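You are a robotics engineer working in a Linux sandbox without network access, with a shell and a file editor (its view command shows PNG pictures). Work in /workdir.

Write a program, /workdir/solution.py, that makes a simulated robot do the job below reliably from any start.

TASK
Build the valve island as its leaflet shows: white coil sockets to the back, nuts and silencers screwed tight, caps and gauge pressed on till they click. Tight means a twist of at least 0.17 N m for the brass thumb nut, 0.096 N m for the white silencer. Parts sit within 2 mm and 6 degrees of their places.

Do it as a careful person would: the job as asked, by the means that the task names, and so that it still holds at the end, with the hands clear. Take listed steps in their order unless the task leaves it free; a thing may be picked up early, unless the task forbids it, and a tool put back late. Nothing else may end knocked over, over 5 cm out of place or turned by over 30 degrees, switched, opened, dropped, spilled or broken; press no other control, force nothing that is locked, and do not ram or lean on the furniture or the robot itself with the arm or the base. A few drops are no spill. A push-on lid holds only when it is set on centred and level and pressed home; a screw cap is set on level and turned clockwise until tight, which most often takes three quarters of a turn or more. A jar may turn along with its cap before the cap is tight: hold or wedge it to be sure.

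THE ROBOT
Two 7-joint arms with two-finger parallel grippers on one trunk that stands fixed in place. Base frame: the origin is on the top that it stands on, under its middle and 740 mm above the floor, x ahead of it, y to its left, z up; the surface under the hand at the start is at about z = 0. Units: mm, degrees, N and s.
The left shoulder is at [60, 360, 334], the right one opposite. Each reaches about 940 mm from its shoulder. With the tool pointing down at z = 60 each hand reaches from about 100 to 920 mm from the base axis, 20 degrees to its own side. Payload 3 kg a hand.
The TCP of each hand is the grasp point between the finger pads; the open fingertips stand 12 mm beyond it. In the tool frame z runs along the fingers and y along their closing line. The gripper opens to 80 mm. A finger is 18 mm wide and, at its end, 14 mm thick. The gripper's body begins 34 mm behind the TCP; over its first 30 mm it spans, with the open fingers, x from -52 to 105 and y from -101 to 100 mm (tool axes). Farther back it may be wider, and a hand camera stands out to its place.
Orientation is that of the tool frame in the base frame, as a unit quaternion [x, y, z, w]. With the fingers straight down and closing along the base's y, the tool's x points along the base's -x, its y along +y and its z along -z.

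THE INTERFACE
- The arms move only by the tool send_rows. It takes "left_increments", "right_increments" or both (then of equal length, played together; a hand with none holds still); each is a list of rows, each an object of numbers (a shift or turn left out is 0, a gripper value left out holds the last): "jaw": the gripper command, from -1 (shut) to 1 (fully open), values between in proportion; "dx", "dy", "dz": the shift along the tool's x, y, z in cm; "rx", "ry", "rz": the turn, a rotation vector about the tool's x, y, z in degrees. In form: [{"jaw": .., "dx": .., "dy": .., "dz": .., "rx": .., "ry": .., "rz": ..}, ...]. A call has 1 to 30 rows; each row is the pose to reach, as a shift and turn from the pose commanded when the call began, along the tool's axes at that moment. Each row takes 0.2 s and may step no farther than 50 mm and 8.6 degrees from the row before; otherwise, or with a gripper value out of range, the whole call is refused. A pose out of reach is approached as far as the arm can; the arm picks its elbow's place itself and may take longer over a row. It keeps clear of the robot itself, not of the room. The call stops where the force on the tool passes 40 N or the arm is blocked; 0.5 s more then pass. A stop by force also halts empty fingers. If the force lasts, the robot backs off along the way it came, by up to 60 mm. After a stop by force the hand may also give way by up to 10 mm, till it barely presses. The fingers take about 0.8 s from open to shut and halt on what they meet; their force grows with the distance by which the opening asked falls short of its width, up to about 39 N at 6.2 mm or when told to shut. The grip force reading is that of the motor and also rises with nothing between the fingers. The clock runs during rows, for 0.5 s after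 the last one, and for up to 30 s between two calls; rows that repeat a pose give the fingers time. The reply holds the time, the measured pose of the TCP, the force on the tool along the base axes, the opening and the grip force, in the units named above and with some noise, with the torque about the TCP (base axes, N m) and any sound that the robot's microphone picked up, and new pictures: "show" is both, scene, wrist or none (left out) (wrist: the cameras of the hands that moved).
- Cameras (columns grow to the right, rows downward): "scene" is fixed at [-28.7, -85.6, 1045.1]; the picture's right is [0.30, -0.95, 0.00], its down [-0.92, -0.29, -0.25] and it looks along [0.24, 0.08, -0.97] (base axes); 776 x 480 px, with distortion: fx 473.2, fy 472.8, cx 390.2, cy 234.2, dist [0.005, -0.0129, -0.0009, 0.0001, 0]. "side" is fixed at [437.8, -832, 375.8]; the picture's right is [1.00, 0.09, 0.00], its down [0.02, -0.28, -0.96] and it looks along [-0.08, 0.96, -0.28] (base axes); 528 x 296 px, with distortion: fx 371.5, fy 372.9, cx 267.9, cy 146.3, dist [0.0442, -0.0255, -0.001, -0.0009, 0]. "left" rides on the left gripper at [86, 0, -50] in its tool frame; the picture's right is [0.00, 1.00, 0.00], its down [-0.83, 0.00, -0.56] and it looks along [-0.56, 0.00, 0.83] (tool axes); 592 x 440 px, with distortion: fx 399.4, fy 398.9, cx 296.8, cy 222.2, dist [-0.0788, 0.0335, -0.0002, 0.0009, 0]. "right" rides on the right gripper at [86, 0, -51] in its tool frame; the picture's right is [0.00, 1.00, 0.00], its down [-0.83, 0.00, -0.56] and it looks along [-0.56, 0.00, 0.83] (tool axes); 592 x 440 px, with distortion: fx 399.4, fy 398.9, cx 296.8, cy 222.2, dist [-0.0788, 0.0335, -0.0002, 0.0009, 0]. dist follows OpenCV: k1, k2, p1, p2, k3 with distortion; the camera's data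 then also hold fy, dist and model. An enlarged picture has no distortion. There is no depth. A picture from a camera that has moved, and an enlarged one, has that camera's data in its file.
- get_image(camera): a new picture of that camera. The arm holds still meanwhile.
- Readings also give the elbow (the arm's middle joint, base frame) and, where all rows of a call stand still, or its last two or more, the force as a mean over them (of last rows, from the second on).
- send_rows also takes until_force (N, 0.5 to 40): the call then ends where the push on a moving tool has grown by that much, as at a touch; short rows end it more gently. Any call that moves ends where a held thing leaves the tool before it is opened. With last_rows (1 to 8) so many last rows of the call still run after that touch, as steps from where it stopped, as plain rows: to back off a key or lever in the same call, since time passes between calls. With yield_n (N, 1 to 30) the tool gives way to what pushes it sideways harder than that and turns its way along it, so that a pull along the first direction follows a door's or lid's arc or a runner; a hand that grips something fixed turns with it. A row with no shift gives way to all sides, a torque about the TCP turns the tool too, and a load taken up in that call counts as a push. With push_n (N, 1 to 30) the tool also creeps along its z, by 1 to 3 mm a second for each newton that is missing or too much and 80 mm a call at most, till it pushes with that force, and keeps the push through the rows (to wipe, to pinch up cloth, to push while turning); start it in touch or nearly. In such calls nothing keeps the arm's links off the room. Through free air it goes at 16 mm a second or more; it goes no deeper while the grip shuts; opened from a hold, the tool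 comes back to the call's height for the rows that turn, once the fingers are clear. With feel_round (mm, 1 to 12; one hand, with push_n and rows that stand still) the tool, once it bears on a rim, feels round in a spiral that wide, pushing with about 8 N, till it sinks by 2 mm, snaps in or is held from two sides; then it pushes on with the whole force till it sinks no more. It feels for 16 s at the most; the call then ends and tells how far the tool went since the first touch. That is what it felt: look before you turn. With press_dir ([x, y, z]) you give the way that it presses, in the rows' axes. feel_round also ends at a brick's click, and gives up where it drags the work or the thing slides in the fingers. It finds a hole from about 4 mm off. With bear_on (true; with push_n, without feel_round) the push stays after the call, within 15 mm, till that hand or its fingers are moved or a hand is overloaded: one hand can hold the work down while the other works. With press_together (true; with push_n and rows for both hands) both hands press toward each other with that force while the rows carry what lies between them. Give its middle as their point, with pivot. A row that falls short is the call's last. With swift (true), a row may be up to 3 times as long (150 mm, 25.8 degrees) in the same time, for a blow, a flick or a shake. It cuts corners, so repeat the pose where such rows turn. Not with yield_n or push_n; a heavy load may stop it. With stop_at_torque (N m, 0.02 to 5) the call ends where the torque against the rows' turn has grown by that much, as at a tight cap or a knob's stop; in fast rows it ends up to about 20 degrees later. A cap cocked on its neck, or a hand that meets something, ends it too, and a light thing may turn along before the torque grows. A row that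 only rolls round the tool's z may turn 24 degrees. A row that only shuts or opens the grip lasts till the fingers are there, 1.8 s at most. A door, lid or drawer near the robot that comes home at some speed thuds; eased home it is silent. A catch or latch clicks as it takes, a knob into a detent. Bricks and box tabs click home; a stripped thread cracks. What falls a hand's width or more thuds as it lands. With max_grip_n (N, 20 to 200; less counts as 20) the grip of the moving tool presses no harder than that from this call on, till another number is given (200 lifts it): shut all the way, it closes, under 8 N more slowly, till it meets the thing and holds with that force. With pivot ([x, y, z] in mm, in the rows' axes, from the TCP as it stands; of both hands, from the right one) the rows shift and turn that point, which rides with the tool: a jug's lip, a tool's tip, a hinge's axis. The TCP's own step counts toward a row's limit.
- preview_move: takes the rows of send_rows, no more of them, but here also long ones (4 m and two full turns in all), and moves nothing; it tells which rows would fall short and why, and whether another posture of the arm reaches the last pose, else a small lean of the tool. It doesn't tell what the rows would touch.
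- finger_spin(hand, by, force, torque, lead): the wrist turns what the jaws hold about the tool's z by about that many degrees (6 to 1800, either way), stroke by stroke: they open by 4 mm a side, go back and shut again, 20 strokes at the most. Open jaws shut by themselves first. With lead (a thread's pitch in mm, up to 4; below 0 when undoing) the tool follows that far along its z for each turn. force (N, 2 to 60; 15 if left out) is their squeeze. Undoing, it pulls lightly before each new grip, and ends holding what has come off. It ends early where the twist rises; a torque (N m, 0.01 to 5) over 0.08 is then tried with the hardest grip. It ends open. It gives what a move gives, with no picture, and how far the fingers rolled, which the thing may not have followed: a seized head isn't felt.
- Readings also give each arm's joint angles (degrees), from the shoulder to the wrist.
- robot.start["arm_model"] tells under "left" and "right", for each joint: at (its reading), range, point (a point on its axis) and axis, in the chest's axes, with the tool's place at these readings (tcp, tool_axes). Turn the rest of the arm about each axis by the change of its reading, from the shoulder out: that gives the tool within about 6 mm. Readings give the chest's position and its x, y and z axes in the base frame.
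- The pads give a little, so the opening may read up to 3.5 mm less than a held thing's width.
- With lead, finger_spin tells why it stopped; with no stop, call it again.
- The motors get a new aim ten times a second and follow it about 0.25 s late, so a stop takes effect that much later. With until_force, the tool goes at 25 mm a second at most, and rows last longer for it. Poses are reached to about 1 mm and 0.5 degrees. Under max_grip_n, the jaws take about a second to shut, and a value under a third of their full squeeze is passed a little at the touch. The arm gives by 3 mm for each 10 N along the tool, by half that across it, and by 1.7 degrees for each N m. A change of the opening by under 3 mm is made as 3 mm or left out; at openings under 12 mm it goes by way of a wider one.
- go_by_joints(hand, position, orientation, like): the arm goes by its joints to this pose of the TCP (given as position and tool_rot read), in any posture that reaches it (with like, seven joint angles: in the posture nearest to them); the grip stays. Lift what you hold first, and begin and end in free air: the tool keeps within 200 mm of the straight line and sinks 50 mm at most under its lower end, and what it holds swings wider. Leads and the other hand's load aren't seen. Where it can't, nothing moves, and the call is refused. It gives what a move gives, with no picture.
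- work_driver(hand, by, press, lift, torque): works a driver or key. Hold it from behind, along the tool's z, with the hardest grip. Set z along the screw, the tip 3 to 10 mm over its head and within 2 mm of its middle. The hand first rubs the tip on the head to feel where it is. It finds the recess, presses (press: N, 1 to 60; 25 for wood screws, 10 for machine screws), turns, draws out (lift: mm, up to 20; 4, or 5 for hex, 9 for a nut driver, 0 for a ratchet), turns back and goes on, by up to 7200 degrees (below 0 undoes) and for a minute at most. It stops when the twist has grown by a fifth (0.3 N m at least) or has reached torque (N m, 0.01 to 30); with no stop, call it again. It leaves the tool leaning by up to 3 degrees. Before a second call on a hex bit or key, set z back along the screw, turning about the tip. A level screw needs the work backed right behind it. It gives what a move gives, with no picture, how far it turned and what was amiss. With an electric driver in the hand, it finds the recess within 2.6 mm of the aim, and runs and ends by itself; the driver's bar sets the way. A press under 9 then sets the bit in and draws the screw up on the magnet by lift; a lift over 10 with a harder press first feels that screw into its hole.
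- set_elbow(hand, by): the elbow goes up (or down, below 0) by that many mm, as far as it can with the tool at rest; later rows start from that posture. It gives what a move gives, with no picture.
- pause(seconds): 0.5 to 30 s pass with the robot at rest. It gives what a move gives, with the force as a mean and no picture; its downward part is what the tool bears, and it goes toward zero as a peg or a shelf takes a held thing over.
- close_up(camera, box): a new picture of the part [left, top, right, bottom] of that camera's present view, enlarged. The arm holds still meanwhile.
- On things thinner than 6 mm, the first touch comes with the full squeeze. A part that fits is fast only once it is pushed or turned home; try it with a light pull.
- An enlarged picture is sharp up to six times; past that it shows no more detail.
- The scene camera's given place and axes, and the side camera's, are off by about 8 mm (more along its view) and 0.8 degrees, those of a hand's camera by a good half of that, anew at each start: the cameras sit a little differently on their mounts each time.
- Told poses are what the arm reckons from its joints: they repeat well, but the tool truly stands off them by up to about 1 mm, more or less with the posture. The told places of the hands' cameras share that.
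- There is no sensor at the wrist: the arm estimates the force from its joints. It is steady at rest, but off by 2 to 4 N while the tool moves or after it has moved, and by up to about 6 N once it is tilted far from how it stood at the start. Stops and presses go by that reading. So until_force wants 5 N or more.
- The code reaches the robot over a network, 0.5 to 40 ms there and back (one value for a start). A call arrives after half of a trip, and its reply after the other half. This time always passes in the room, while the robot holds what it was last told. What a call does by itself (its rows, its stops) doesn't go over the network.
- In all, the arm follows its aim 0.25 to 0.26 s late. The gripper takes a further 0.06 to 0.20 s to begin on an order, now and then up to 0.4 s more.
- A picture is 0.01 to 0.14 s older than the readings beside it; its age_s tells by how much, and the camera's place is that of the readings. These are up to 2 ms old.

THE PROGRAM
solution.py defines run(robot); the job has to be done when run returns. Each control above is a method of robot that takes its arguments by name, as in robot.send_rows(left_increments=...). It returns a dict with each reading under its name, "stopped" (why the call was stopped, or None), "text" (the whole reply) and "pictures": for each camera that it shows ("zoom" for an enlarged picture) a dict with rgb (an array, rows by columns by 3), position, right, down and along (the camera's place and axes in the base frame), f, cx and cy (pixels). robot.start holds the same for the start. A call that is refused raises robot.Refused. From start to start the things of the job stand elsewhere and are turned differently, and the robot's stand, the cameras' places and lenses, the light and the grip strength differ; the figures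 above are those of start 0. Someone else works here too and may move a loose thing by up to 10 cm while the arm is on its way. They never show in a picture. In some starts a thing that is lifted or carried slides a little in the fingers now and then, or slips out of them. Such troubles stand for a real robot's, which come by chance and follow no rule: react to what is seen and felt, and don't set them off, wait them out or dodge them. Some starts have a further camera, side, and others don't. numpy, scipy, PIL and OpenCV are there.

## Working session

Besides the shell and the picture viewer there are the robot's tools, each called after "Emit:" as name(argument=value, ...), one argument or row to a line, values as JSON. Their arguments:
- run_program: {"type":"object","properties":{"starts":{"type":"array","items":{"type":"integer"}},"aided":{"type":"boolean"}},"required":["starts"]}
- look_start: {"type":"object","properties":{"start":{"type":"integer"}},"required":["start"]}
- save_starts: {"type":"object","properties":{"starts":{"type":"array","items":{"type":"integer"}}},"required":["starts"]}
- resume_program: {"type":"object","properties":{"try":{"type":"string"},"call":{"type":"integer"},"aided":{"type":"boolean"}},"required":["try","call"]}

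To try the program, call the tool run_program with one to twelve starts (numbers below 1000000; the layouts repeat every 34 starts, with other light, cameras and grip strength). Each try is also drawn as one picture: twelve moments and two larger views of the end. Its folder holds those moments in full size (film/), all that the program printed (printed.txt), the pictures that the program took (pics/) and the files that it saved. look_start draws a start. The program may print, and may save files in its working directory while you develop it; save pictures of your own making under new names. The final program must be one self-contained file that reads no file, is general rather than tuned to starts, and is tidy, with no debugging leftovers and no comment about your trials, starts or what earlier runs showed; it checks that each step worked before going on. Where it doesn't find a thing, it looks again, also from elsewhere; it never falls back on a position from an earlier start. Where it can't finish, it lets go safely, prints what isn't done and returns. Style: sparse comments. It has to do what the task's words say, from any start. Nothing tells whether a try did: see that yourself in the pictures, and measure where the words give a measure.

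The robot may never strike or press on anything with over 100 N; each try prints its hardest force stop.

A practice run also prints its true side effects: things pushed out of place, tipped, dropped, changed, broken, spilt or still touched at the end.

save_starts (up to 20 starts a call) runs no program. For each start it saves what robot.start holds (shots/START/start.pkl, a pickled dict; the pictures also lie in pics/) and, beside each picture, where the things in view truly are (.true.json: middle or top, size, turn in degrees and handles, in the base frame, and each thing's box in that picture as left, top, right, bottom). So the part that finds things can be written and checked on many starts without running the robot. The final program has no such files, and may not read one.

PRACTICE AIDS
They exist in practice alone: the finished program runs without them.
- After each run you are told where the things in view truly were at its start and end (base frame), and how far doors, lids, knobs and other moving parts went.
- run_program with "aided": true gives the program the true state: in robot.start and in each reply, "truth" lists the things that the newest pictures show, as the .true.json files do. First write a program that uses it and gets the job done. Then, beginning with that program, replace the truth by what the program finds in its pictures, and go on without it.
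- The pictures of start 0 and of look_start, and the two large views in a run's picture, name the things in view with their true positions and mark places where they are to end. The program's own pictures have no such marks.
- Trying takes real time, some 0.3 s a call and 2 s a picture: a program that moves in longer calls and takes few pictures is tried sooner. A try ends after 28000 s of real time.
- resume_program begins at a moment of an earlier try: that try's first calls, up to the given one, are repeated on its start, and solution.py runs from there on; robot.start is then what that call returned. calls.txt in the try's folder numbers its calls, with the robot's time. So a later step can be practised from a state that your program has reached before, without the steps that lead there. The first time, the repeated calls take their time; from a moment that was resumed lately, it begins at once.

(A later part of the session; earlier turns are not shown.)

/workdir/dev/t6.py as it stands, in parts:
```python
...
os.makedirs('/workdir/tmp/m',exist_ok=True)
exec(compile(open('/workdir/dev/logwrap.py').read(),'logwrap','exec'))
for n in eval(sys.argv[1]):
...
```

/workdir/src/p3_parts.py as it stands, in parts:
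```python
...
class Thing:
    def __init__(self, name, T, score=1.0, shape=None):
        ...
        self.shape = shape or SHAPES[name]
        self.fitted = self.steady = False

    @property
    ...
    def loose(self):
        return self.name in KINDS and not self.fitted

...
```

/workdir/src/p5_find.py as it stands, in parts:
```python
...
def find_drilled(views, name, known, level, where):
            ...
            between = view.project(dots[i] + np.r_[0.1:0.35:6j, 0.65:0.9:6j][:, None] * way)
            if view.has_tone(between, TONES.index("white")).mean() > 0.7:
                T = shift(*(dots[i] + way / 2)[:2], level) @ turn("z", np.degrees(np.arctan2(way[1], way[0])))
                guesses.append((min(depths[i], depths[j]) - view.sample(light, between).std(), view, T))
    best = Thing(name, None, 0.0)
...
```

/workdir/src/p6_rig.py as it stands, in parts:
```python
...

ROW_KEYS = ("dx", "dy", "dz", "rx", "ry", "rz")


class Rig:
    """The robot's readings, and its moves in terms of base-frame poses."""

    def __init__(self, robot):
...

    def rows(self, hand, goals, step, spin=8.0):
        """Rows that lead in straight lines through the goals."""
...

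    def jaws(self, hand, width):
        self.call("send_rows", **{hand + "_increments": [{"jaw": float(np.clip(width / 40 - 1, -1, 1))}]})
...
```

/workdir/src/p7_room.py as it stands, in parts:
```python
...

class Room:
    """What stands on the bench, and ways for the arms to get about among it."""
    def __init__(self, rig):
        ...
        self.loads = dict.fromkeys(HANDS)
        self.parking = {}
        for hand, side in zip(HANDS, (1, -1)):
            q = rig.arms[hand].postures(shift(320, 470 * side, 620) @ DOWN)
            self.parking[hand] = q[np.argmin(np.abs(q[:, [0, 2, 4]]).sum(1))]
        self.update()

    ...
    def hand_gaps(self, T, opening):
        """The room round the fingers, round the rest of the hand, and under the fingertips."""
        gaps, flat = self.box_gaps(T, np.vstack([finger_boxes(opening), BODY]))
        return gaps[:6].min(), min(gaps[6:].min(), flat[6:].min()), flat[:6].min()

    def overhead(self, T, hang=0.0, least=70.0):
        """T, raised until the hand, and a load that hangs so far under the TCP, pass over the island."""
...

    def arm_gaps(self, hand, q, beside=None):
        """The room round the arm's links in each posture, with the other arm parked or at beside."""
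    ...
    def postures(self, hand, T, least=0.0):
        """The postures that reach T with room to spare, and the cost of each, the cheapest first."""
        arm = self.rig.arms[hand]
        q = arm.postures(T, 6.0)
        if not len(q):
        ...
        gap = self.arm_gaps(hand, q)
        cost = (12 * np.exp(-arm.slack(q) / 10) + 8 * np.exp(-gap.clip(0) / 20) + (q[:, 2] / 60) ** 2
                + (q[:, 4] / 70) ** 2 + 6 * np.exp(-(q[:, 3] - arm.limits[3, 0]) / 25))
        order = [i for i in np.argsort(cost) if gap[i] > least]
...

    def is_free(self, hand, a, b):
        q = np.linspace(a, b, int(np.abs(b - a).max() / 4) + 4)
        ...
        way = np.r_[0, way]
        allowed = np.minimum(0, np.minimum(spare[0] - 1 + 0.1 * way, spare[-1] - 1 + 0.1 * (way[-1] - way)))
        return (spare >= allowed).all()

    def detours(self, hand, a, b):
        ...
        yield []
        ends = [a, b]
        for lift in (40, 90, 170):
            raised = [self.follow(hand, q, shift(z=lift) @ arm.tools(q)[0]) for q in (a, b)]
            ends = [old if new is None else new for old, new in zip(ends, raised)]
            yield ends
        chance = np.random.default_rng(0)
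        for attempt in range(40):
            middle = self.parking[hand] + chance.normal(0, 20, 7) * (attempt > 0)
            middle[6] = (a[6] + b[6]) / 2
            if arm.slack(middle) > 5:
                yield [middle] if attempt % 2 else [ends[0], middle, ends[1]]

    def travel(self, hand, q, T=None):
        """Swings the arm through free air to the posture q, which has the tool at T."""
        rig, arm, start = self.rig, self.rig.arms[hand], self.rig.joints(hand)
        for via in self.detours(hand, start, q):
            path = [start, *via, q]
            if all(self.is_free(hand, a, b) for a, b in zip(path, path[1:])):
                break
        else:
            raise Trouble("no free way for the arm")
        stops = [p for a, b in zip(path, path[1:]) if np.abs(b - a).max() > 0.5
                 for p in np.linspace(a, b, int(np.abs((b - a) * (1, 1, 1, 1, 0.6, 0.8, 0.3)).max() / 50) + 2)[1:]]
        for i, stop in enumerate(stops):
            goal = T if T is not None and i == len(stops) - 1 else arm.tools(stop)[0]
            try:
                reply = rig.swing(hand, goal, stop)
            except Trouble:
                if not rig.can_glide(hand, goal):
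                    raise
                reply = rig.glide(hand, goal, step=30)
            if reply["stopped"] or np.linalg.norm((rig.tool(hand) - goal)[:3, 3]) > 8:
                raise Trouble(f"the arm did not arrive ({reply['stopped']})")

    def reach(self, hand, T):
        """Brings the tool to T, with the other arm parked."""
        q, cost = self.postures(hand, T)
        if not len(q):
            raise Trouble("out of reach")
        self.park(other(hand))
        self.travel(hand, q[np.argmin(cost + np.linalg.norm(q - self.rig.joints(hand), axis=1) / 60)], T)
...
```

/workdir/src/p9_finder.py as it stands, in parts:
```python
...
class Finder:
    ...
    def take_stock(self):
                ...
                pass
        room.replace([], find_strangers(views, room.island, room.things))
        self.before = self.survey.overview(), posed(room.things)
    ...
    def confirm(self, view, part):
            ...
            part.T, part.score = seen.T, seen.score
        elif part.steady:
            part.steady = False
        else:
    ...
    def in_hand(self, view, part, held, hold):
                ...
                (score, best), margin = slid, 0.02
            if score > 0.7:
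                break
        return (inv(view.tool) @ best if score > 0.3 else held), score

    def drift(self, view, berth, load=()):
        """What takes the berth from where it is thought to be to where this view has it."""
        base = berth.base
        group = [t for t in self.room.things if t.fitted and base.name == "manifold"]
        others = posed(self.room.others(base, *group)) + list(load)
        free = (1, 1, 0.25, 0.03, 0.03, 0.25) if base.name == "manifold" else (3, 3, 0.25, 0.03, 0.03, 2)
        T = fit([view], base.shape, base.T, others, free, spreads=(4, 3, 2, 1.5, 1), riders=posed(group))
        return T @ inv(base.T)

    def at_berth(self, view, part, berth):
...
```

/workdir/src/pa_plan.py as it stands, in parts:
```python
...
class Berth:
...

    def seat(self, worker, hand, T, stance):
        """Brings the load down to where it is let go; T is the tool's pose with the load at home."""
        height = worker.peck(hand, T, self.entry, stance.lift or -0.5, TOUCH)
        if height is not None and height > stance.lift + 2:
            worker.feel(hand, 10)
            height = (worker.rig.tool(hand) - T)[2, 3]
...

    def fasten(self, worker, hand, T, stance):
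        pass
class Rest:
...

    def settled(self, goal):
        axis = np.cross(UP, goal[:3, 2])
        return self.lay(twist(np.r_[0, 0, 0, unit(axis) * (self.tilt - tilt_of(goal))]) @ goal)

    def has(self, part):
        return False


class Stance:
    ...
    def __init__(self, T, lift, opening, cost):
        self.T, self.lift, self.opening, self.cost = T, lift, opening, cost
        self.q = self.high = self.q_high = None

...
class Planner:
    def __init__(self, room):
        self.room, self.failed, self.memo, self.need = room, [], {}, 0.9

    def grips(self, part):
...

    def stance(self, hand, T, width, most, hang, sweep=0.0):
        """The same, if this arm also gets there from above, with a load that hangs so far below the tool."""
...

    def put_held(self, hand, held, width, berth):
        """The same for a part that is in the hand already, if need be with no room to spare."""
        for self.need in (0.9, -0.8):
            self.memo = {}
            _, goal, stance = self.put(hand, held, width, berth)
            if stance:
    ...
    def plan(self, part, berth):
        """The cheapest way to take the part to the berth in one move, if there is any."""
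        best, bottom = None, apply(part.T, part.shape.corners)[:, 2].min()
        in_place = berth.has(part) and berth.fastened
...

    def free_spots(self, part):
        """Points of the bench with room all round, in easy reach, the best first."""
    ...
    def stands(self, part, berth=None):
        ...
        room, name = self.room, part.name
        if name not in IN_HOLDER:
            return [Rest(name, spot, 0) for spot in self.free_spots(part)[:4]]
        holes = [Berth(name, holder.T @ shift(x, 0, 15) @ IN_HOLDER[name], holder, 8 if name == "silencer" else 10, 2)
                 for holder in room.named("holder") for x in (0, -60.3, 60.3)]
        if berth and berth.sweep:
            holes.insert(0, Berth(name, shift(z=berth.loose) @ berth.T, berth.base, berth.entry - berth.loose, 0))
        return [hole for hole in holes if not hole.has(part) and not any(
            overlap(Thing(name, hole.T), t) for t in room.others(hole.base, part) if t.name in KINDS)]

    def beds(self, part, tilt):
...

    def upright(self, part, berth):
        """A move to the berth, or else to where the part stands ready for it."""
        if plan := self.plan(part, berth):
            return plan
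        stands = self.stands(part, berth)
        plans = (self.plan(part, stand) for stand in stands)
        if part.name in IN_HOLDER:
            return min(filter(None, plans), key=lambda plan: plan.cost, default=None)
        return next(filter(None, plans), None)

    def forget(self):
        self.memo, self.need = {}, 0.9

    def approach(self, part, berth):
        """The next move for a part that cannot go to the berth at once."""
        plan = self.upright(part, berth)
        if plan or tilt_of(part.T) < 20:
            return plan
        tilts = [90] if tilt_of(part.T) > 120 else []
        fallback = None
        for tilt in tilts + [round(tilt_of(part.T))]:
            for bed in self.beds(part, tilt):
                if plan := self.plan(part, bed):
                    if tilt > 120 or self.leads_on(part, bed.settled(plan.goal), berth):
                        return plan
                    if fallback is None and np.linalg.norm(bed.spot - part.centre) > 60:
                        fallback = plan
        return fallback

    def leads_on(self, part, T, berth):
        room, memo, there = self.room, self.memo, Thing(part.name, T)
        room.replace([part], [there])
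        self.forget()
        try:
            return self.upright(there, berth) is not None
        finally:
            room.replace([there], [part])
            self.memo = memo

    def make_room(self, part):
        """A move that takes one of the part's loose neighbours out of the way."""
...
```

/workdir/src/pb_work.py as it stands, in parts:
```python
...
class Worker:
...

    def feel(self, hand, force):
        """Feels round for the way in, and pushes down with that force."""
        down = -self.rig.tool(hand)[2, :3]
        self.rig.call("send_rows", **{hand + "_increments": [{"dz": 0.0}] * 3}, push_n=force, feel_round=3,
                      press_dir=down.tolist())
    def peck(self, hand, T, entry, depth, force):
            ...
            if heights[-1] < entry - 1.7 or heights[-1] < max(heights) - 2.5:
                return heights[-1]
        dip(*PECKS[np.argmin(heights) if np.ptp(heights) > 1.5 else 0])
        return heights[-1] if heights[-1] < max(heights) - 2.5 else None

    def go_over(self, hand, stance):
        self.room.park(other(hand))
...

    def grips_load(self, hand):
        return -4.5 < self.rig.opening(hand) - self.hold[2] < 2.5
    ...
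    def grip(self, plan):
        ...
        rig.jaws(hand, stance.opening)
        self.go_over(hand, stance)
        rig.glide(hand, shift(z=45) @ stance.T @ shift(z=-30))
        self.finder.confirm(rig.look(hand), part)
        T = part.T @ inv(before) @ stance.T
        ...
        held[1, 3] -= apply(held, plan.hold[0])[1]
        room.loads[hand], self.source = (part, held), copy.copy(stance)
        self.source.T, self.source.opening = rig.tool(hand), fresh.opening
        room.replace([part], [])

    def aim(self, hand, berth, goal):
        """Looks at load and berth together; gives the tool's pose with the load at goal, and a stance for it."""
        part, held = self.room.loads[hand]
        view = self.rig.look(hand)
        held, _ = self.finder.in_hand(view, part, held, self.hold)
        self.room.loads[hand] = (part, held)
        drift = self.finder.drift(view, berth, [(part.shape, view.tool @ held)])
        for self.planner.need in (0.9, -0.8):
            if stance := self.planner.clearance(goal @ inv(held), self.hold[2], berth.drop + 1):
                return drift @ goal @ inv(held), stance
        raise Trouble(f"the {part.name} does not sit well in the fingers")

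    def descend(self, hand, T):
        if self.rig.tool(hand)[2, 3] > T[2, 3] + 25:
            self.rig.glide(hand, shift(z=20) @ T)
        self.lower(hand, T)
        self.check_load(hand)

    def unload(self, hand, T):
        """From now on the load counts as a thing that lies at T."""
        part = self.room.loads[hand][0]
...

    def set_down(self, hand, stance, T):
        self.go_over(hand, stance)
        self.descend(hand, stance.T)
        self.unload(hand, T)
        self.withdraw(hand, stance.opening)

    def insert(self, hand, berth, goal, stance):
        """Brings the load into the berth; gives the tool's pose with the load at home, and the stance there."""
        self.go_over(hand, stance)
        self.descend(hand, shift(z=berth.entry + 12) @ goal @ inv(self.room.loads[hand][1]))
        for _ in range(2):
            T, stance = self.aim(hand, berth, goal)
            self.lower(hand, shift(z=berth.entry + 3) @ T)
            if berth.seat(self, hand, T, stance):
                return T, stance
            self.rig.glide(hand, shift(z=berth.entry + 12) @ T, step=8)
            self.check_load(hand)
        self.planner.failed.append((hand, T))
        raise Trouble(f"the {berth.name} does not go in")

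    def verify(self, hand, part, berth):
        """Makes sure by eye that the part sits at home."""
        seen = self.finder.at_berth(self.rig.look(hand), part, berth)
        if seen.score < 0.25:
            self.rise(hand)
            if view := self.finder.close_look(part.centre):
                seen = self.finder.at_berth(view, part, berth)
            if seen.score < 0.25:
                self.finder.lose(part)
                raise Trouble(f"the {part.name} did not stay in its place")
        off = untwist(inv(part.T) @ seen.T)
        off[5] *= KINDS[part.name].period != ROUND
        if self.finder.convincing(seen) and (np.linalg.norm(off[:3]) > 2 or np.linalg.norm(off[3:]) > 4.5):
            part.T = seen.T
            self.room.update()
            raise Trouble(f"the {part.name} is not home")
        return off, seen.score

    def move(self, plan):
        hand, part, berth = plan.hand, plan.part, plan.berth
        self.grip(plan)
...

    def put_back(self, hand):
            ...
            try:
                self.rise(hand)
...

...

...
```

```bash
cd /workdir; cp -r src tmp/src_009; cat > /tmp/e1.py <<'E'
import sys;sys.path.insert(0,'/workdir/dev')
from ed import *
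# ---- room
sub('p7','''        self.parking = {}
        for hand, side in zip(HANDS, (1, -1)):
            q = rig.arms[hand].postures(shift(320, 470 * side, 620) @ DOWN)
            self.parking[hand] = q[np.argmin(np.abs(q[:, [0, 2, 4]]).sum(1))]
''','''        self.parking, self.bases, self.slots = {}, {}, []
        for (hand, arm), side in zip(rig.arms.items(), (1, -1)):
            q = arm.postures(shift(320, 470 * side, 620) @ DOWN)
            self.parking[hand] = q[np.argmin(np.abs(q[:, [0, 2, 4]]).sum(1))]
            self.bases[hand] = np.vstack([np.c_[arm.centres, arm.radii][:4], arm.foot])
''')
sub('p7','''class Room:''','''def bounds(opening, load=None):
    """Boxes round the fingers, the rest of the hand, and a load that is given as a part and its pose there."""
    boxes = [finger_boxes(opening), BODY]
    if load:
        corners = apply(load[1], load[0].shape.corners)
        boxes.append(np.c_[corners.min(0), corners.max(0)].reshape(1, 6))
    return np.vstack(boxes)


class Room:''')
sub('p7','np.vstack([finger_boxes(opening), BODY]))\n        return gaps[:6]','bounds(opening))\n        return gaps[:6]')
between('p7','    def overhead(','    def arm_gaps(','''    def way_up(self, hand, q, T, boxes, least=45.0):
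        """Two poses that lead from T to over the island, straight up and then, where the arm is cramped, outward;
        and the posture at the second, if there is one."""
        low = apply(T, boxes[:, BOX_CORNERS])[..., 2].min()
        start, top = shift(z=least) @ T, shift(z=max(self.table + 130 - low, least)) @ T
        away = (T[:3, 3] - [0 * UP, *(arm.shoulder for arm in self.rig.arms.values())]) * (1, 1, 0)
        away = unit(away[np.argmin(np.linalg.norm(away, axis=1))])
        best, most = (start, top, None), -np.inf
        for aside in (0, 45, 90):
            high = shift(*aside * away) @ top
            way = np.linspace(start, high, 6)[1:] if aside else [high]
            if most < 15 and min(np.min(self.box_gaps(P, boxes)) for P in way) > 6:
                found = self.follow(hand, q, high)
                if found is not None and (spare := self.base_gaps(hand, found)[0]) > most:
                    best, most = (start, high, found), spare
        return best

    def base_gaps(self, hand, q):
        """By how much forearm and hand keep farther from the arms' bases than the robot itself insists on."""
        arm = self.rig.arms[hand]
        far = arm.link_of >= 3
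        balls = arm.balls(q)[:, far]
        return np.min([ball_gap(balls, arm.radii[far], base[:, :3], base[:, 3]) - (35 if side == hand else 50)
                       for side, base in self.bases.items()], axis=0)

''')
sub('p7','''        cost = (12 * np.exp(-arm.slack(q) / 10) + 8 * np.exp(-gap.clip(0) / 20) + (q[:, 2] / 60) ** 2
                + (q[:, 4] / 70) ** 2 + 6 * np.exp(-(q[:, 3] - arm.limits[3, 0]) / 25))''','''        cost = (12 * np.exp(-arm.slack(q) / 10) + 6 * np.exp(-(q[:, 3] - arm.limits[3, 0]) / 25)
                + 8 * np.exp(-gap.clip(0) / 20) + 5 * np.exp(-self.base_gaps(hand, q).clip(-30) / 18)
                + (q[:, 2] / 60) ** 2 + (q[:, 4] / 70) ** 2 + 3 * (q[:, 5] < -10))''')
between('p7','        arm = self.rig.arms[hand]\n        boxes = [finger_boxes(self.rig','    def is_free(','''        boxes = bounds(self.rig.opening(hand), self.loads[hand])
        hands = np.array([np.min(self.box_gaps(T, boxes)) for T in self.rig.arms[hand].tools(q)])
        links = self.arm_gaps(hand, q, self.rig.joints(other(hand)))
        return np.array([hands - 18, links - 8, self.base_gaps(hand, q) - 10])

''')
sub('p7','''        allowed = np.minimum(0, np.minimum(spare[0] - 1 + 0.1 * way, spare[-1] - 1 + 0.1 * (way[-1] - way)))
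        return (spare >= allowed).all()''','''        at_ends = np.minimum(spare[:, :1] + 0.1 * way, spare[:, -1:] + 0.1 * (way[-1] - way)) - 1
        return (spare >= np.minimum(0, at_ends)).all()''')
between('p7','        ends = [a, b]\n        for lift in','    def reach(','''        ends = [a, b]
        for lift, out in ((40, 0), (90, 0), (170, 0), (40, 60), (120, 110)):
            for i, q in enumerate((a, b)):
                T = arm.tools(q)[0]
                raised = self.follow(hand, q, shift(*out * self.outward(T) + lift * UP) @ T)
                ends[i] = ends[i] if raised is None else raised
            yield ends
        chance = np.random.default_rng(0)
        for attempt in range(60):
            middle = self.parking[hand] + chance.normal(0, 20, 7) * (attempt > 1)
            middle[6] = (a[6] + b[6]) / 2
            if arm.slack(middle) > 5:
                yield [middle] if attempt % 2 else [ends[0], middle, ends[1]]

    def route(self, hand, q, declined):
        """The stops on a free way to the posture q, with none of the hops that were declined."""
        start = self.rig.joints(hand)
        for via in self.detours(hand, start, q):
            legs = [(a, b) for a, b in itertools.pairwise([start, *via, q]) if np.abs(b - a).max() > 0.5]
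            stops = [p for a, b in legs for p in
                     np.linspace(a, b, int(np.abs((b - a) * (1, 1, 1, 1, 0.6, 0.8, 0.3)).max() / 50) + 2)[1:]]
            hops = [np.r_[hop] for hop in itertools.pairwise([start, *stops])]
            if all(np.abs(hop - old).max() > 8 for hop in hops for old in declined) \\
                    and all(self.is_free(hand, a, b) for a, b in legs):
                return stops
        raise Trouble("there is no free way for the arm")

    def hop(self, hand, T, q):
        """One stretch of a way; False if the robot declines it."""
        rig = self.rig
        try:
            reply = rig.swing(hand, T, q)
        except Trouble:
            if not (alike(T, rig.tool(hand), 130, 45) and rig.can_glide(hand, T)):
                return False
            reply = rig.glide(hand, T, step=30)
        if reply["stopped"] or np.linalg.norm((rig.tool(hand) - T)[:3, 3]) > 8:
            raise Trouble("the arm was stopped on its way")
        return True

    def travel(self, hand, q, T=None):
        """Swings the arm through free air to the posture q, which has the tool at T."""
        declined = []
        for _ in range(5):
            stops = self.route(hand, q, declined)
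            for stop in stops:
                if not self.hop(hand, T if T is not None and stop is stops[-1] else
                                self.rig.arms[hand].tools(stop)[0], stop):
                    declined.append(np.r_[self.rig.joints(hand), stop])
                    break
            else:
                return
        raise Trouble("the robot declines all ways for the arm")

    def allows(self, hand, T):
        """Whether the robot itself counts this pose as clear of its body."""
        self.park(other(hand))
        fault = self.rig.preview(hand, [untwist(inv(self.rig.tool(hand)) @ T)])
        return not fault or "another posture" in fault

''')
sub('p7','''        away = (T[:3, 3] - [0 * UP, *(arm.shoulder for arm in self.rig.arms.values())]) * (1, 1, 0)
        away = unit(away[np.argmin(np.linalg.norm(away, axis=1))])
''','')
sub('p7','shift(*aside * away) @ top','shift(*aside * self.outward(T)) @ top')
sub('p7','    def way_up(','''    def outward(self, T):
        """The level direction from the nearest of the mast and the arms' bases to T."""
        away = (T[:3, 3] - [0 * UP, *(arm.shoulder for arm in self.rig.arms.values())]) * (1, 1, 0)
        return unit(away[np.argmin(np.linalg.norm(away, axis=1))])

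    def way_up(''')
# ---- rig
sub('p6','''ROW_KEYS = ("dx", "dy", "dz", "rx", "ry", "rz")
''','''ROW_KEYS = ("dx", "dy", "dz", "rx", "ry", "rz")


def as_rows(hand, moves):
    return {hand + "_increments": [dict(zip(ROW_KEYS, (m * (0.1, 0.1, 0.1, 1, 1, 1)).tolist())) for m in moves]}
''')
between('p6','    def rows(','    def jaws(','''    def moves(self, hand, goals, step, spin=8.0):
        """Shifts and turns in the tool's axes, one for each row, that lead in straight lines through the goals."""
        back, last, out = inv(self.tool(hand)), np.zeros(6), []
        for goal in goals:
            move = untwist(back @ goal)
            change = move - last
            count = int(np.ceil(max(np.linalg.norm(change[:3]) / step, np.linalg.norm(change[3:]) / spin, 0.1)))
            out += [last + change * (k + 1) / count for k in range(count)]
            last = move
        return out if len(out) <= 30 else self.moves(hand, goals, 1.2 * step, min(1.2 * spin, 24.0))

    def preview(self, hand, moves):
        """Why these moves would fall short, if they would."""
        text = self.call("preview_move", **as_rows(hand, moves))["text"]
        return text.partition("would fall short")[2]

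    def can_glide(self, hand, *goals):
        return not self.preview(hand, self.moves(hand, goals, 20))

    def glide(self, hand, *goals, step=20.0, **options):
        return self.call("send_rows", **as_rows(hand, self.moves(hand, goals, step)), **options)

''')
E
python3 /tmp/e1.py; python3 - <<'E'
import pickle,collections,re
C=collections.Counter()
with open('/workdir/runs/009_start0/calls.pkl','rb') as f:
    while True:
        try: n,a,r,dt=pickle.load(f)
        except Exception: break
        if n=='preview_move': C[(re.sub(r'[\d.]+','#',r['text'])[-330:],tuple(r.keys()))]+=1
for k,c in C.most_common(3): print(c,k)
E
```

```text
71 ('every row is in reach', ('stopped', 'text', 'every row is in reach', 'pictures'))
21 ("left hand would fall short: row #, #, #, #, #, # (row #: the arm would meet the robot's body; short by # mm and # degrees; no clear posture reaches the last pose from here; it does with the tool turned by [-#, #, #] degrees about the base axes)", ('stopped', 'text', 'left hand would fall short', 'pictures'))
6 ("right hand would fall short: row #, #, #, # (row #: the arm would meet the robot's body; short by # mm and # degrees; no clear posture reaches the last pose from here; it does with the tool turned by [#, #, -#] degrees about the base axes)", ('stopped', 'text', 'right hand would fall short', 'pictures'))
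```

```bash
cd /workdir; cat > /tmp/e2.py <<'E'
import sys;sys.path.insert(0,'/workdir/dev')
from ed import *
sub('p3','''        self.fitted = self.steady = False
''','''        self.fitted = self.steady = self.attached = False
        self.doubts = 0
''')
sub('p3','return self.name in KINDS and not self.fitted','return self.name in KINDS and not (self.fitted or self.attached)')
# ---- planner
sub('pa','''    def seat(self, worker, hand, T, stance):
        """Brings the load down to where it is let go; T is the tool's pose with the load at home."""
        height = worker.peck(hand, T, self.entry, stance.lift or -0.5, TOUCH)
        if height is not None and height > stance.lift + 2:
''','''    def settled(self, goal):
        return goal

    def seat(self, worker, hand, T, stance):
        """Brings the load down to where it is let go; T is the tool's pose with the load at home."""
        height = worker.peck(hand, T, self.entry, stance.lift or -0.5, TOUCH)
        if height is not None and height > stance.lift + 2:
''')
sub('pa','''        self.room, self.failed, self.memo, self.need = room, [], {}, 0.9
''','''        self.room, self.failed, self.memo, self.need, self.asks = room, [], {}, 0.9, True
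''')
between('pa','    def stance(self, hand, T, width, most, hang','    def put_held(','''    def stance(self, hand, T, width, most, load=None, sweep=0.0):
        """The same, if this arm also gets there from above with that load."""
        key = (T.round(1) + 0.0).tobytes(), width, most, sweep
        if key not in self.memo:
            self.memo[key] = self.clearance(T, width, most)
        if (hand, key) not in self.memo:
            self.memo[hand, key] = self.memo[key] and self.posture(hand, copy.copy(self.memo[key]), load, sweep)
        return self.memo[hand, key]

    def posture(self, hand, stance, load, sweep):
        room, arm, T = self.room, self.room.rig.arms[hand], stance.T
        failures = [F for h, F in self.failed if h == hand and alike(F, T, 20, 25)]
        if sum(alike(F, T, 8, 6) for F in failures) > 1:
            return None
        for angle in np.linspace(0, sweep, int(sweep / 15) + 1)[1:]:
            fingers, body, _ = room.hand_gaps(T @ turn("z", angle), stance.opening)
            if min(fingers, body - 3) < self.need:
                return None
        q, cost = room.postures(hand, T)
        if sweep and len(q):
            ends = q + sweep * np.eye(7)[6] * np.sign(arm.axes[6] @ arm.tool[:3, 2])
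            keep = (arm.slack(ends) > 8) & (room.arm_gaps(hand, ends) > 0)
            q, cost = q[keep], cost[keep]
        if not len(q):
            return None
        stance.q, stance.cost = q[0], stance.cost + cost[0] + 9 * len(failures)
        _, stance.high, stance.q_high = room.way_up(hand, q[0], T, bounds(stance.opening, load))
        return None if stance.q_high is None else stance

    def granted(self, hand, stance):
        """Near the arms' bases the robot has the last word on what is in reach."""
        if stance.granted is None:
            near = self.room.base_gaps(hand, np.array([stance.q, stance.q_high])) < 25
            stance.granted = not self.asks or all(
                self.room.allows(hand, T) for T, ask in zip((stance.T, stance.high), near) if ask)
        return stance.granted

    def put(self, hand, held, width, berth, limit=np.inf):
        """The cheapest way under that limit to bring a part that is so held to the berth: cost, goal and stance."""
        best, load = (limit, None, None), (Thing(berth.name, None), held)
        for cost, goal in berth.goals(held):
            T = goal @ inv(held)
            slant = tilt_of(T @ DOWN)
            cost += slant / 8
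            if slant <= berth.most_slant and cost + 1 < best[0]:
                stance = self.stance(hand, T, width, berth.drop, load, berth.sweep)
                if stance and cost + stance.cost < best[0] and self.granted(hand, stance):
                    best = (cost + stance.cost, goal, stance)
        return best

''')
sub('pa','self.q = self.high = self.q_high = None','self.q = self.high = self.q_high = self.granted = None')
between('pa','        best, bottom = None,','    def free_spots(','''        best, least = None, np.inf
        in_place = berth.fastened and berth.has(part)
        for base, hold, T in self.grips(part):
            if least < base + 4:
                break
            for hand in HANDS if berth.suits(part, T) else ():
                pick = self.stance(hand, T, hold[2], 5.0, None, berth.sweep * in_place)
                if pick and base + pick.cost < least and self.granted(hand, pick):
                    cost, goal, place = (0, part.T, pick) if in_place else \\
                        self.put(hand, inv(pick.T) @ part.T, hold[2], berth, least - base - pick.cost)
                    if place and (cost := cost + base + pick.cost + np.abs(place.q - pick.q).max() / 60) < least:
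                        best, least = Plan(hand, part, hold, pick, berth, goal, place, cost), cost
        return best

''')
sub('pa','''        if name not in IN_HOLDER:
            return [Rest(name, spot, 0) for spot in self.free_spots(part)[:4]]
        holes = [Berth(name, holder.T @ shift(x, 0, 15) @ IN_HOLDER[name], holder, 8 if name == "silencer" else 10, 2)
                 for holder in room.named("holder") for x in (0, -60.3, 60.3)]
        if berth and berth.sweep:
            holes.insert(0, Berth(name, shift(z=berth.loose) @ berth.T, berth.base, berth.entry - berth.loose, 0))
        return [hole for hole in holes if not hole.has(part) and not any(
            overlap(Thing(name, hole.T), t) for t in room.others(hole.base, part) if t.name in KINDS)]
''','''        stands = [Berth(name, T, None) for T in room.slots if name == "seal"]
        if name in IN_HOLDER:
            stands += [Berth(name, holder.T @ shift(x, 0, 15) @ IN_HOLDER[name], holder, 8 + 2 * (name == "gauge"), 2)
                       for holder in room.named("holder") for x in (0, -60.3, 60.3)]
            if berth and berth.sweep:
                stands.append(Berth(name, shift(z=berth.loose) @ berth.T, berth.base, berth.entry - berth.loose, 0))
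        stands = [stand for stand in stands if not stand.has(part) and not any(
            overlap(Thing(name, stand.T), t) for t in room.others(stand.base, part) if t.name in KINDS)]
        return stands if name in IN_HOLDER else stands + [Rest(name, spot, 0) for spot in self.free_spots(part)[:4]]
''')
between('pa','    def upright(','    def make_room(','''    def upright(self, part, berth):
        """A move to the berth, or else to where the part stands ready for it."""
        if plan := self.plan(part, berth):
            return plan
        plans = filter(None, (self.plan(part, stand) for stand in self.stands(part, berth)))
        if part.name in IN_HOLDER:
            return min(plans, key=lambda plan: plan.cost, default=None)
        return next((plan for plan in plans if self.leads_on(plan, self.plan, berth)), None)

    def forget(self):
        self.memo, self.need = {}, 0.9

    def approach(self, part, berth):
        """The next move for a part that cannot go to the berth at once."""
        plan = self.upright(part, berth)
        if plan or tilt_of(part.T) < 20:
            return plan
        tilts = [90] if tilt_of(part.T) > 120 else []
        fallback = None
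        for tilt in tilts + [round(tilt_of(part.T))]:
            for bed in self.beds(part, tilt):
                if plan := self.plan(part, bed):
                    if tilt > 120 or self.leads_on(plan, self.upright, berth):
                        return plan
                    if fallback is None and np.linalg.norm(bed.spot - part.centre) > 60:
                        fallback = plan
        return fallback

    def leads_on(self, plan, way, berth):
        """Whether that way to the berth is open once the plan has been carried out."""
        room, memo, there = self.room, self.memo, Thing(plan.part.name, plan.berth.settled(plan.goal))
        room.replace([plan.part], [there])
        self.forget()
        try:
            return way(there, berth) is not None
        finally:
            room.replace([there], [plan.part])
            self.memo = memo

''')
between('pa','    def make_room(',None,'''    def make_room(self, part, berth):
        """A move that takes a loose neighbour of the part or of the berth out of the way."""
        def distance(thing):
            return min(np.linalg.norm(thing.centre - part.centre), np.linalg.norm(thing.centre - berth.T[:3, 3]) + 40)

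        loose = [t for t in self.room.others(part) if t.loose and t.name in HOLDS and t.name not in ("seal", "bar")]
        for thing in sorted((t for t in loose if distance(t) < 130 and t not in self.shifted), key=distance):
            rests = self.stands(thing) if tilt_of(thing.T) < 20 else self.beds(thing, round(tilt_of(thing.T)))[:4]
            for rest in rests:
                if (plan := self.plan(thing, rest)) and distance(Thing(thing.name, plan.goal)) > distance(thing) + 30:
                    self.shifted.append(thing)
                    return plan
        return None

    def next_move(self, parts, berth):
        parts = sorted(parts, key=lambda t: tilt_of(t.T))
        for self.asks, ways in ((True, [self.approach]), (False, [self.approach, self.make_room])):
            self.forget()
            plans = [plan for part in parts if (plan := self.plan(part, berth))]
            if plans:
                return min(plans, key=lambda plan: plan.cost - 100 * berth.has(plan.part))
            for way, part in itertools.product(ways, parts):
                if not part.attached and (plan := way(part, berth)):
                    return plan
        return None
''')
sub('pa','''        self.room, self.failed, self.memo, self.need, self.asks = room, [], {}, 0.9, True
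''','''        self.room, self.failed, self.shifted = room, [], []
        self.memo, self.need, self.asks = {}, 0.9, True
''')
sub('pa','''        for self.need in (0.9, -0.8):
            self.memo = {}
''','''        for self.need, self.asks in ((0.9, True), (-0.8, True), (-0.8, False)):
            self.memo = {}
''')
sub('p9','''        room.replace([], find_strangers(''','''        room.slots = [seal.T for seal in room.named("seal")]
        room.replace([], find_strangers(''')
# ---- finder
sub('p9','''            if score > 0.7:
                break
        return (inv''','''            if score > 0.7:
                break
        if score < 0.3:
            spins = range(0, 360, 10) if spin > 1 else [0]
            about = shift(*hold[0])
            starts = [best_slide(view, shape, grip @ turn("y", pitch) @ inv(grip) @ T @ about @ turn("z", a) @ inv(about),
                                 np.arange(-32, 7, 1.0)[:, None] * UP, 1.5, others)
                      for a in spins for pitch in (0, -12, 12, -25, 25)]
            for _, start in sorted(starts, key=lambda s: -s[0])[:6]:
                slid = settle(start, (3, 0.3, 3, 1.5, 6), 6)
                if slid[0] > max(score, 0.5):
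                    score, best = slid
        return (inv''')
sub('p5','''            if view.has_tone(between, TONES.index("white")).mean() > 0.7:
''','''            grey = view.lookup(view.tones, TONES.index("orange"), between).max() == 0
            white = view.has_tone(between, TONES.index("white")).mean()
            if grey and white > 0.2 and view.sample(light, between).min() > -0.2:
''')
sub('p5','''min(depths[i], depths[j]) - view.sample(light, between).std(), view, T))''','''min(depths[i], depths[j]) + 0.2 * white - view.sample(light, between).std(), view, T))''')
# ---- worker
between('pb','PECKS = ','    def feel(','''PECKS = [(0, 0), (1.3, 0), (-1.3, 0), (0, 1.3), (0, -1.3), (2.6, 0), (-2.6, 0), (3.9, 0), (-3.9, 0)]


class Worker:
    def __init__(self, finder):
        self.finder, self.room, self.rig = finder, finder.room, finder.rig
        self.planner, self.hold, self.source = Planner(self.room), None, None

    def rise(self, hand, least=0.0):
        rig, T = self.rig, self.rig.tool(hand)
        boxes = bounds(rig.opening(hand), self.room.loads[hand])
        if apply(T, boxes[:, BOX_CORNERS])[..., 2].min() < self.room.table + 125:
            start, high, _ = self.room.way_up(hand, rig.joints(hand), T, boxes, max(least, 3))
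            rig.glide(hand, shift(z=3) @ T, start, high)

    def lower(self, hand, *goals, force=TOUCH, step=2.5):
        """Goes gently through the goals; gives how far above the last one the tool was stopped.
        As the force is only an estimate, a touch counts once it has come twice in the same place."""
        height = np.inf
        for _ in range(5):
            stopped = self.rig.glide(hand, *goals, step=step, until_force=force)["stopped"] or ""
            T = self.rig.tool(hand)
            before, height = height, (T - goals[-1])[2, 3]
            if "as was asked" not in stopped or before - height < 0.7 or height < 0.3:
                break
            goals = [goal for goal in goals if goal[2, 3] < T[2, 3]]
        return height

''')
sub('pb','feel_round=3','feel_round=4')
sub('pb','''                return heights[-1]
        dip(''','''                return heights[-1]
            if min(heights) > entry + 5:
                return None
        dip(''')
between('pb','    def go_over(','    def grips_load(','''    def go_over(self, hand, stance, height=45.0):
        """Brings the tool to that height over the stance."""
        above = shift(z=height) @ stance.T
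        self.room.park(other(hand))
        try:
            self.room.travel(hand, stance.q_high, stance.high)
            self.check_load(hand)
            if not self.rig.can_glide(hand, above, stance.T):
                raise Trouble("the arm cannot go down there")
        except Trouble:
            self.check_load(hand)
            self.planner.failed += [(hand, stance.T)] * 2
            raise
        return above

''')
sub('pb','''        self.go_over(hand, stance)
        rig.glide(hand, shift(z=45) @ stance.T @ shift(z=-30))
''','''        rig.glide(hand, self.go_over(hand, stance) @ shift(z=-30))
''')
sub('pb','''        room.loads[hand], self.source = (part, held), copy.copy(stance)
        self.source.T, self.source.opening = rig.tool(hand), fresh.opening
''','''        room.loads[hand], self.source = (part, held), copy.copy(stance)
        self.source.T, self.source.opening = rig.tool(hand), fresh.opening
''')
between('pb','    def aim(','    def unload(','''    def aim(self, hand, berth, goal):
        """Looks at load and berth together; gives the tool's pose with the load at goal, and a stance for it
        unless the load has shifted too far in the fingers."""
        part, before = self.room.loads[hand]
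        view = self.rig.look(hand)
        held, _ = self.finder.in_hand(view, part, before, self.hold)
        self.room.loads[hand] = (part, held)
        T = self.finder.drift(view, berth, [(part.shape, view.tool @ held)]) @ goal @ inv(held)
        for self.planner.need in (0.9, -0.8) if alike(inv(held), inv(before), 9, 12) else ():
            if stance := self.planner.clearance(goal @ inv(held), self.hold[2], berth.drop + 1):
                return T, stance
        return T, None

    def descend(self, hand, stance, height=0.0):
        """Brings the load to that height over the stance, the last part of the way by feel."""
        self.rig.glide(hand, self.go_over(hand, stance, max(45, height + 30)))
        self.lower(hand, shift(z=height) @ stance.T, step=5)
        self.check_load(hand)

''')
between('pb','    def set_down(','    def put_back(','''    def set_down(self, hand, stance, T):
        self.descend(hand, stance)
        self.unload(hand, T)
        self.withdraw(hand, stance.opening)

    def put_plan(self, hand, berth):
        self.rise(hand, 45)
        self.check_load(hand)
        return self.planner.put_held(hand, self.room.loads[hand][1], self.hold[2], berth)

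    def insert(self, hand, berth):
        """Brings the load into the berth; gives its pose at home, the tool's pose with it there, and the stance."""
        for _ in range(3):
            goal, planned = self.put_plan(hand, berth)
            self.descend(hand, planned, berth.entry + 12 - planned.lift)
            T, stance = self.aim(hand, berth, goal)
            if stance:
                self.lower(hand, shift(z=berth.entry + 3) @ T)
                if berth.seat(self, hand, T, stance):
                    return goal, T, stance
                self.planner.failed.append((hand, T))
        raise Trouble(f"the {berth.name} does not go in")

    def verify(self, hand, part, berth):
        """Makes sure by eye that the part sits at home."""
        seen = self.finder.at_berth(self.rig.look(hand), part, berth)
        if seen.score < 0.25:
            self.rise(hand)
            if view := self.finder.close_look(part.centre):
                seen = self.finder.at_berth(view, part, berth)
            if seen.score < 0.25 and not part.attached:
                self.finder.lose(part)
                raise Trouble(f"the {part.name} did not stay in its place")
        off = untwist(inv(part.T) @ seen.T)
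        off[2], off[5] = max(off[2], 0), off[5] * (KINDS[part.name].period != ROUND)
        if self.finder.convincing(seen) and (np.linalg.norm(off[:3]) > 1.9 or np.linalg.norm(off[3:]) > 5):
            part.doubts += 1
            if part.doubts < 3:
                part.T = shift(z=off[2]) @ part.T if part.attached else seen.T
                self.room.update()
                raise Trouble(f"the {part.name} is not home")
            print(f"The {part.name} may not be quite home.")
        return off, seen.score

    def move(self, plan):
        hand, part, berth = plan.hand, plan.part, plan.berth
        self.grip(plan)
        if plan.place is plan.pick:
            goal, stance = pose(berth.T[:3, 3], part.T[:3, :3]), self.source
            T = shift(z=(goal - part.T)[2, 3]) @ stance.T
        elif berth.base is None:
            goal, stance = self.put_plan(hand, berth)
            self.set_down(hand, stance, berth.settled(goal))
            return
        else:
            goal, T, stance = self.insert(hand, berth)
        self.unload(hand, goal)
        part.steady = True
        try:
            berth.fasten(self, hand, part, T, stance)
        finally:
            self.withdraw(hand, stance.opening)
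        self.verify(hand, part, berth)

''')
between('pb','    def put_back(','    def clear_hands(','''    def put_back(self, hand):
        """Sets the load down where it was taken, or failing that on a free spot, or on whatever is under it."""
        part, held = self.room.loads[hand]
        rests = [None] * alike(self.source.T @ held, part.T, 3, 5)
        rests += [Rest(part.name, spot, round(tilt_of(part.T))) for spot in self.planner.free_spots(part)[:3]]
        for rest in rests:
            try:
                self.rise(hand, 45)
                goal, stance = self.put_plan(hand, rest) if rest else (part.T, self.source)
                self.set_down(hand, stance, rest.settled(goal) if rest else goal)
            except Trouble as trouble:
                print(f"Putting the {part.name} down: {trouble}")
            if self.room.loads[hand] is None:
                return
        T = self.rig.tool(hand)
        self.lower(hand, shift(z=self.room.table - T[2, 3]) @ T, force=6)
        self.unload(hand, self.rig.tool(hand) @ held)
        self.finder.lose(part)
        self.withdraw(hand, self.hold[2] + 12)

''')
between('pb','    def fit_part(',None,'''    def fit_part(self, berth):
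        """Gets a part of the berth's kind home in it, in as many moves and tries as that takes."""
        for _ in range(14):
            try:
                self.clear_hands()
                self.finder.find_lost()
                parts = self.room.named(berth.name)
                parts = ([t for t in parts if t.attached and berth.has(t)] or [t for t in parts if t.loose]
                         or [self.finder.search(berth.name)])
                if parts[0] is None:
                    print(f"No {berth.name} was found.")
                    return False
                plan = self.planner.next_move(parts, berth)
                if plan is None:
                    print(f"The hands cannot get at the {berth.name}.")
                    return False
                self.move(plan)
                if plan.berth is berth:
                    plan.part.fitted = True
                    return True
            except Trouble as trouble:
                print(f"{berth.name}: {trouble}")
        return False
''')
sub('pa','    def fasten(self, worker, hand, T, stance):','    def fasten(self, worker, hand, part, T, stance):')
sub('p9','''        elif part.steady:
''','''        elif part.steady or part.attached:
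''')
# ---- job
between('pc','class PressFit(','def leaflet_steps(','''class PressFit(Berth):
    fastened = True

    def seat(self, worker, hand, T, stance):
        worker.rig.sounds.clear()
        return worker.peck(hand, T, self.entry, -4, 6) is not None

    def fasten(self, worker, hand, part, T, stance):
        """Presses till it clicks: first in the grip, then with the shut fingers on its top."""
        rig = worker.rig

        def press(*forces):
            for force in (*forces, None):
                if any(word in sound for sound in rig.sounds for word in ("snap", "click")):
                    rig.sounds.clear()
                    return True
                if force:
                    rig.glide(hand, shift(z=-20) @ rig.tool(hand), step=1.2, until_force=force)
            return False

        part.attached = press(22, 34, 34)
        if not part.attached:
            rig.jaws(hand, stance.opening)
            top = apply(self.T, part.shape.corners)[:, 2].max()
            above = pose((*T[:2, 3] * 0 + self.T[:2, 3], top + 34), rig.tool(hand)[:3, :3])
            rig.glide(hand, pose((*T[:2, 3], top + 34), above[:3, :3]), above, step=10)
            rig.jaws(hand, 0)
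            worker.lower(hand, shift(z=-24) @ above, force=6)
            part.attached = press(36)
            rig.glide(hand, above, step=10)
        if not part.attached:
            raise Trouble(f"the {self.name} did not click")


class Thread(Berth):
    """The part drops in as far as loose over its place before the thread takes. It is turned by stroke degrees
    at a time, in a grip of that squeeze."""

    fastened, pitch = True, 1.0

    def __init__(self, name, T, base, entry, loose, stroke, squeeze, torque):
        super().__init__(name, T, base, entry, 0.0, min(stroke, 90))
        self.loose, self.stroke, self.squeeze, self.torque = loose, stroke, squeeze, torque

    def seat(self, worker, hand, T, stance):
        return worker.peck(hand, T, self.entry, 0, 6) is not None

    def spin(self, rig, hand, T, by):
        """Turns the part; gives how far, and whether the twist was reached."""
        start = rig.tool(hand)
        reply = rig.call("finger_spin", hand=hand, by=by, force=self.squeeze, torque=self.torque, lead=self.pitch)
        if reply["stopped"] and "twist" not in reply["stopped"]:
            raise Trouble(f"the {self.name} could not be turned ({reply['stopped']})")
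        end = rig.tool(hand)
        rig.glide(hand, pose((*T[:2, 3], max(end[2, 3], T[2, 3])), (start if by <= self.sweep else end)[:3, :3]))
        return reply["fingers rolled"], bool(reply["stopped"])

    def fasten(self, worker, hand, part, T, stance):
        """Turns till the twist is there twice running."""
        part.attached, turned, was_tight = True, 0.0, False
        while turned < 360 * (self.loose / self.pitch + 3):
            rolled, tight = self.spin(worker.rig, hand, T, 60 if was_tight else self.stroke)
            if tight and was_tight:
                return
            turned, was_tight = turned + max(rolled, 30), tight
        raise Trouble(f"the {self.name} does not get tight")


class FirstNut(Thread):
    """Stops just clear of the bar: tightened alone, the nut would tip the bar up over the nearest valve."""

    def fasten(self, worker, hand, part, T, stance):
        rig, bar = worker.rig, None

        def touch(u):
            """The tool's height over T with the shut fingers on whatever is u mm along the bar from the nut."""
            level = pose(T[:3, 3] + u * self.T[:3, 0], rig.tool(hand)[:3, :3])
            rig.glide(hand, pose((*rig.tool(hand)[:2, 3], T[2, 3] + 32), level[:3, :3]), shift(z=32) @ level, step=12)
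            rig.jaws(hand, 0)
            height = worker.lower(hand, shift(z=-6) @ level, force=6, step=1.5) - 6
            rig.glide(hand, shift(z=32) @ level, step=12)
            return height

        gap = 0.0 if part.attached else min((rig.tool(hand) - T)[2, 3], self.loose + 0.5) - 1.5
        part.attached = True
        for _ in range(5):
            by = 360 * (gap - 0.5) / self.pitch
            while by > 30:
                rolled, tight = self.spin(rig, hand, T, min(by, self.stroke))
                by = 0 if tight else by - max(rolled, 30)
            bar = touch(54) if bar is None else bar
            gap = touch(0) - bar - part.shape.corners[:, 2].max()
            if gap < 1.1:
                return
            rig.jaws(hand, stance.opening)
            worker.lower(hand, pose(T[:3, 3] + gap * UP, rig.tool(hand)[:3, :3]))
        raise Trouble("the nut does not go down its stud")


''')
sub('pc','''pose((*T[:2, 3] * 0 + self.T[:2, 3], top + 34)''','''pose((*self.T[:2, 3], top + 34)''')
sub('pc','''    steps += [Thread("nut", *at(*stud, 45), entry=10.5, loose=4, stroke=540, torque=0.24) for stud in STUDS]
''','''    steps += [kind("nut", *at(*STUDS[side], 45), entry=10.5, loose=6.5, stroke=540, squeeze=40, torque=0.24)
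              for kind, side in ((FirstNut, 0), (Thread, 1), (Thread, 0))]
''')
sub('pc','''loose=4, stroke=60, torque=0.135) for port in EXHAUSTS]''','''loose=4, stroke=60, squeeze=25, torque=0.135)
              for port in EXHAUSTS]''')
E
python3 /tmp/e2.py; sed -n '/^def find_drilled/,/^    best = Thing/p' src/p5_find.py | tail -12; sed -n '/^def overlap/,/^def /p' src/p5_find.py; sed -n 100,112p src/p4_vision.py
```

```text
        keep = where(dots) & (unit(view.eye - dots)[:, 2] > 0.5)
        keep[keep] = ~view.hidden(dots[keep], others)
        dots, depths = dots[keep], dark[rows, cols][keep]
        for i, j in zip(*np.nonzero(np.triu(abs(np.linalg.norm(dots[:, None] - dots, axis=2) - span) < 4))):
            way = dots[j] - dots[i]
            between = view.project(dots[i] + np.r_[0.1:0.35:6j, 0.65:0.9:6j][:, None] * way)
            grey = view.lookup(view.tones, TONES.index("orange"), between).max() == 0
            white = view.has_tone(between, TONES.index("white")).mean()
            if grey and white > 0.2 and view.sample(light, between).min() > -0.2:
                T = shift(*(dots[i] + way / 2)[:2], level) @ turn("z", np.degrees(np.arctan2(way[1], way[0])))
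                guesses.append((min(depths[i], depths[j]) + 0.2 * white - view.sample(light, between).std(), view, T))
    best = Thing(name, None, 0.0)
def overlap(a, b, by=3):
    """Whether two things would take up the same room."""
    apart = np.linalg.norm(a.centre - b.centre)
    if apart > a.shape.radius + b.shape.radius:
        return False
    return apart < 12 or b.shape.depth(apply(inv(b.T) @ a.T, a.shape.cloud)).min() < -by


def seeds_for(views, name, known, level, where):
    def tones(self):
        """One plane for each tone: 100 where the pixel has it, less where sheen or shade could hide it."""
        if "tones" not in self.cache:
            colours = self.colours
            chroma, light = colours @ CHROMA.T, colours.mean(2)
            hue = np.degrees(np.arctan2(chroma[..., 1], chroma[..., 0]))
            strength = np.linalg.norm(chroma, axis=2)
            planes = {None: light < -99, "hole": light < -99, "black": (light < -0.12) & (strength < 0.24),
                      "white": (light > -0.05) & (strength < 0.3) & (chroma[..., 1] > -0.05)}
            for name, (middle, spread, least) in PAINTS.items():
                planes[name] = (abs(wrap(hue - middle)) < spread) & (strength > least)
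            tones = np.uint8([100 * planes[t] for t in TONES])
            tones[TONES.index("black")][~planes["black"] & (light < 0.25) & (strength < 0.2)] = 70
```

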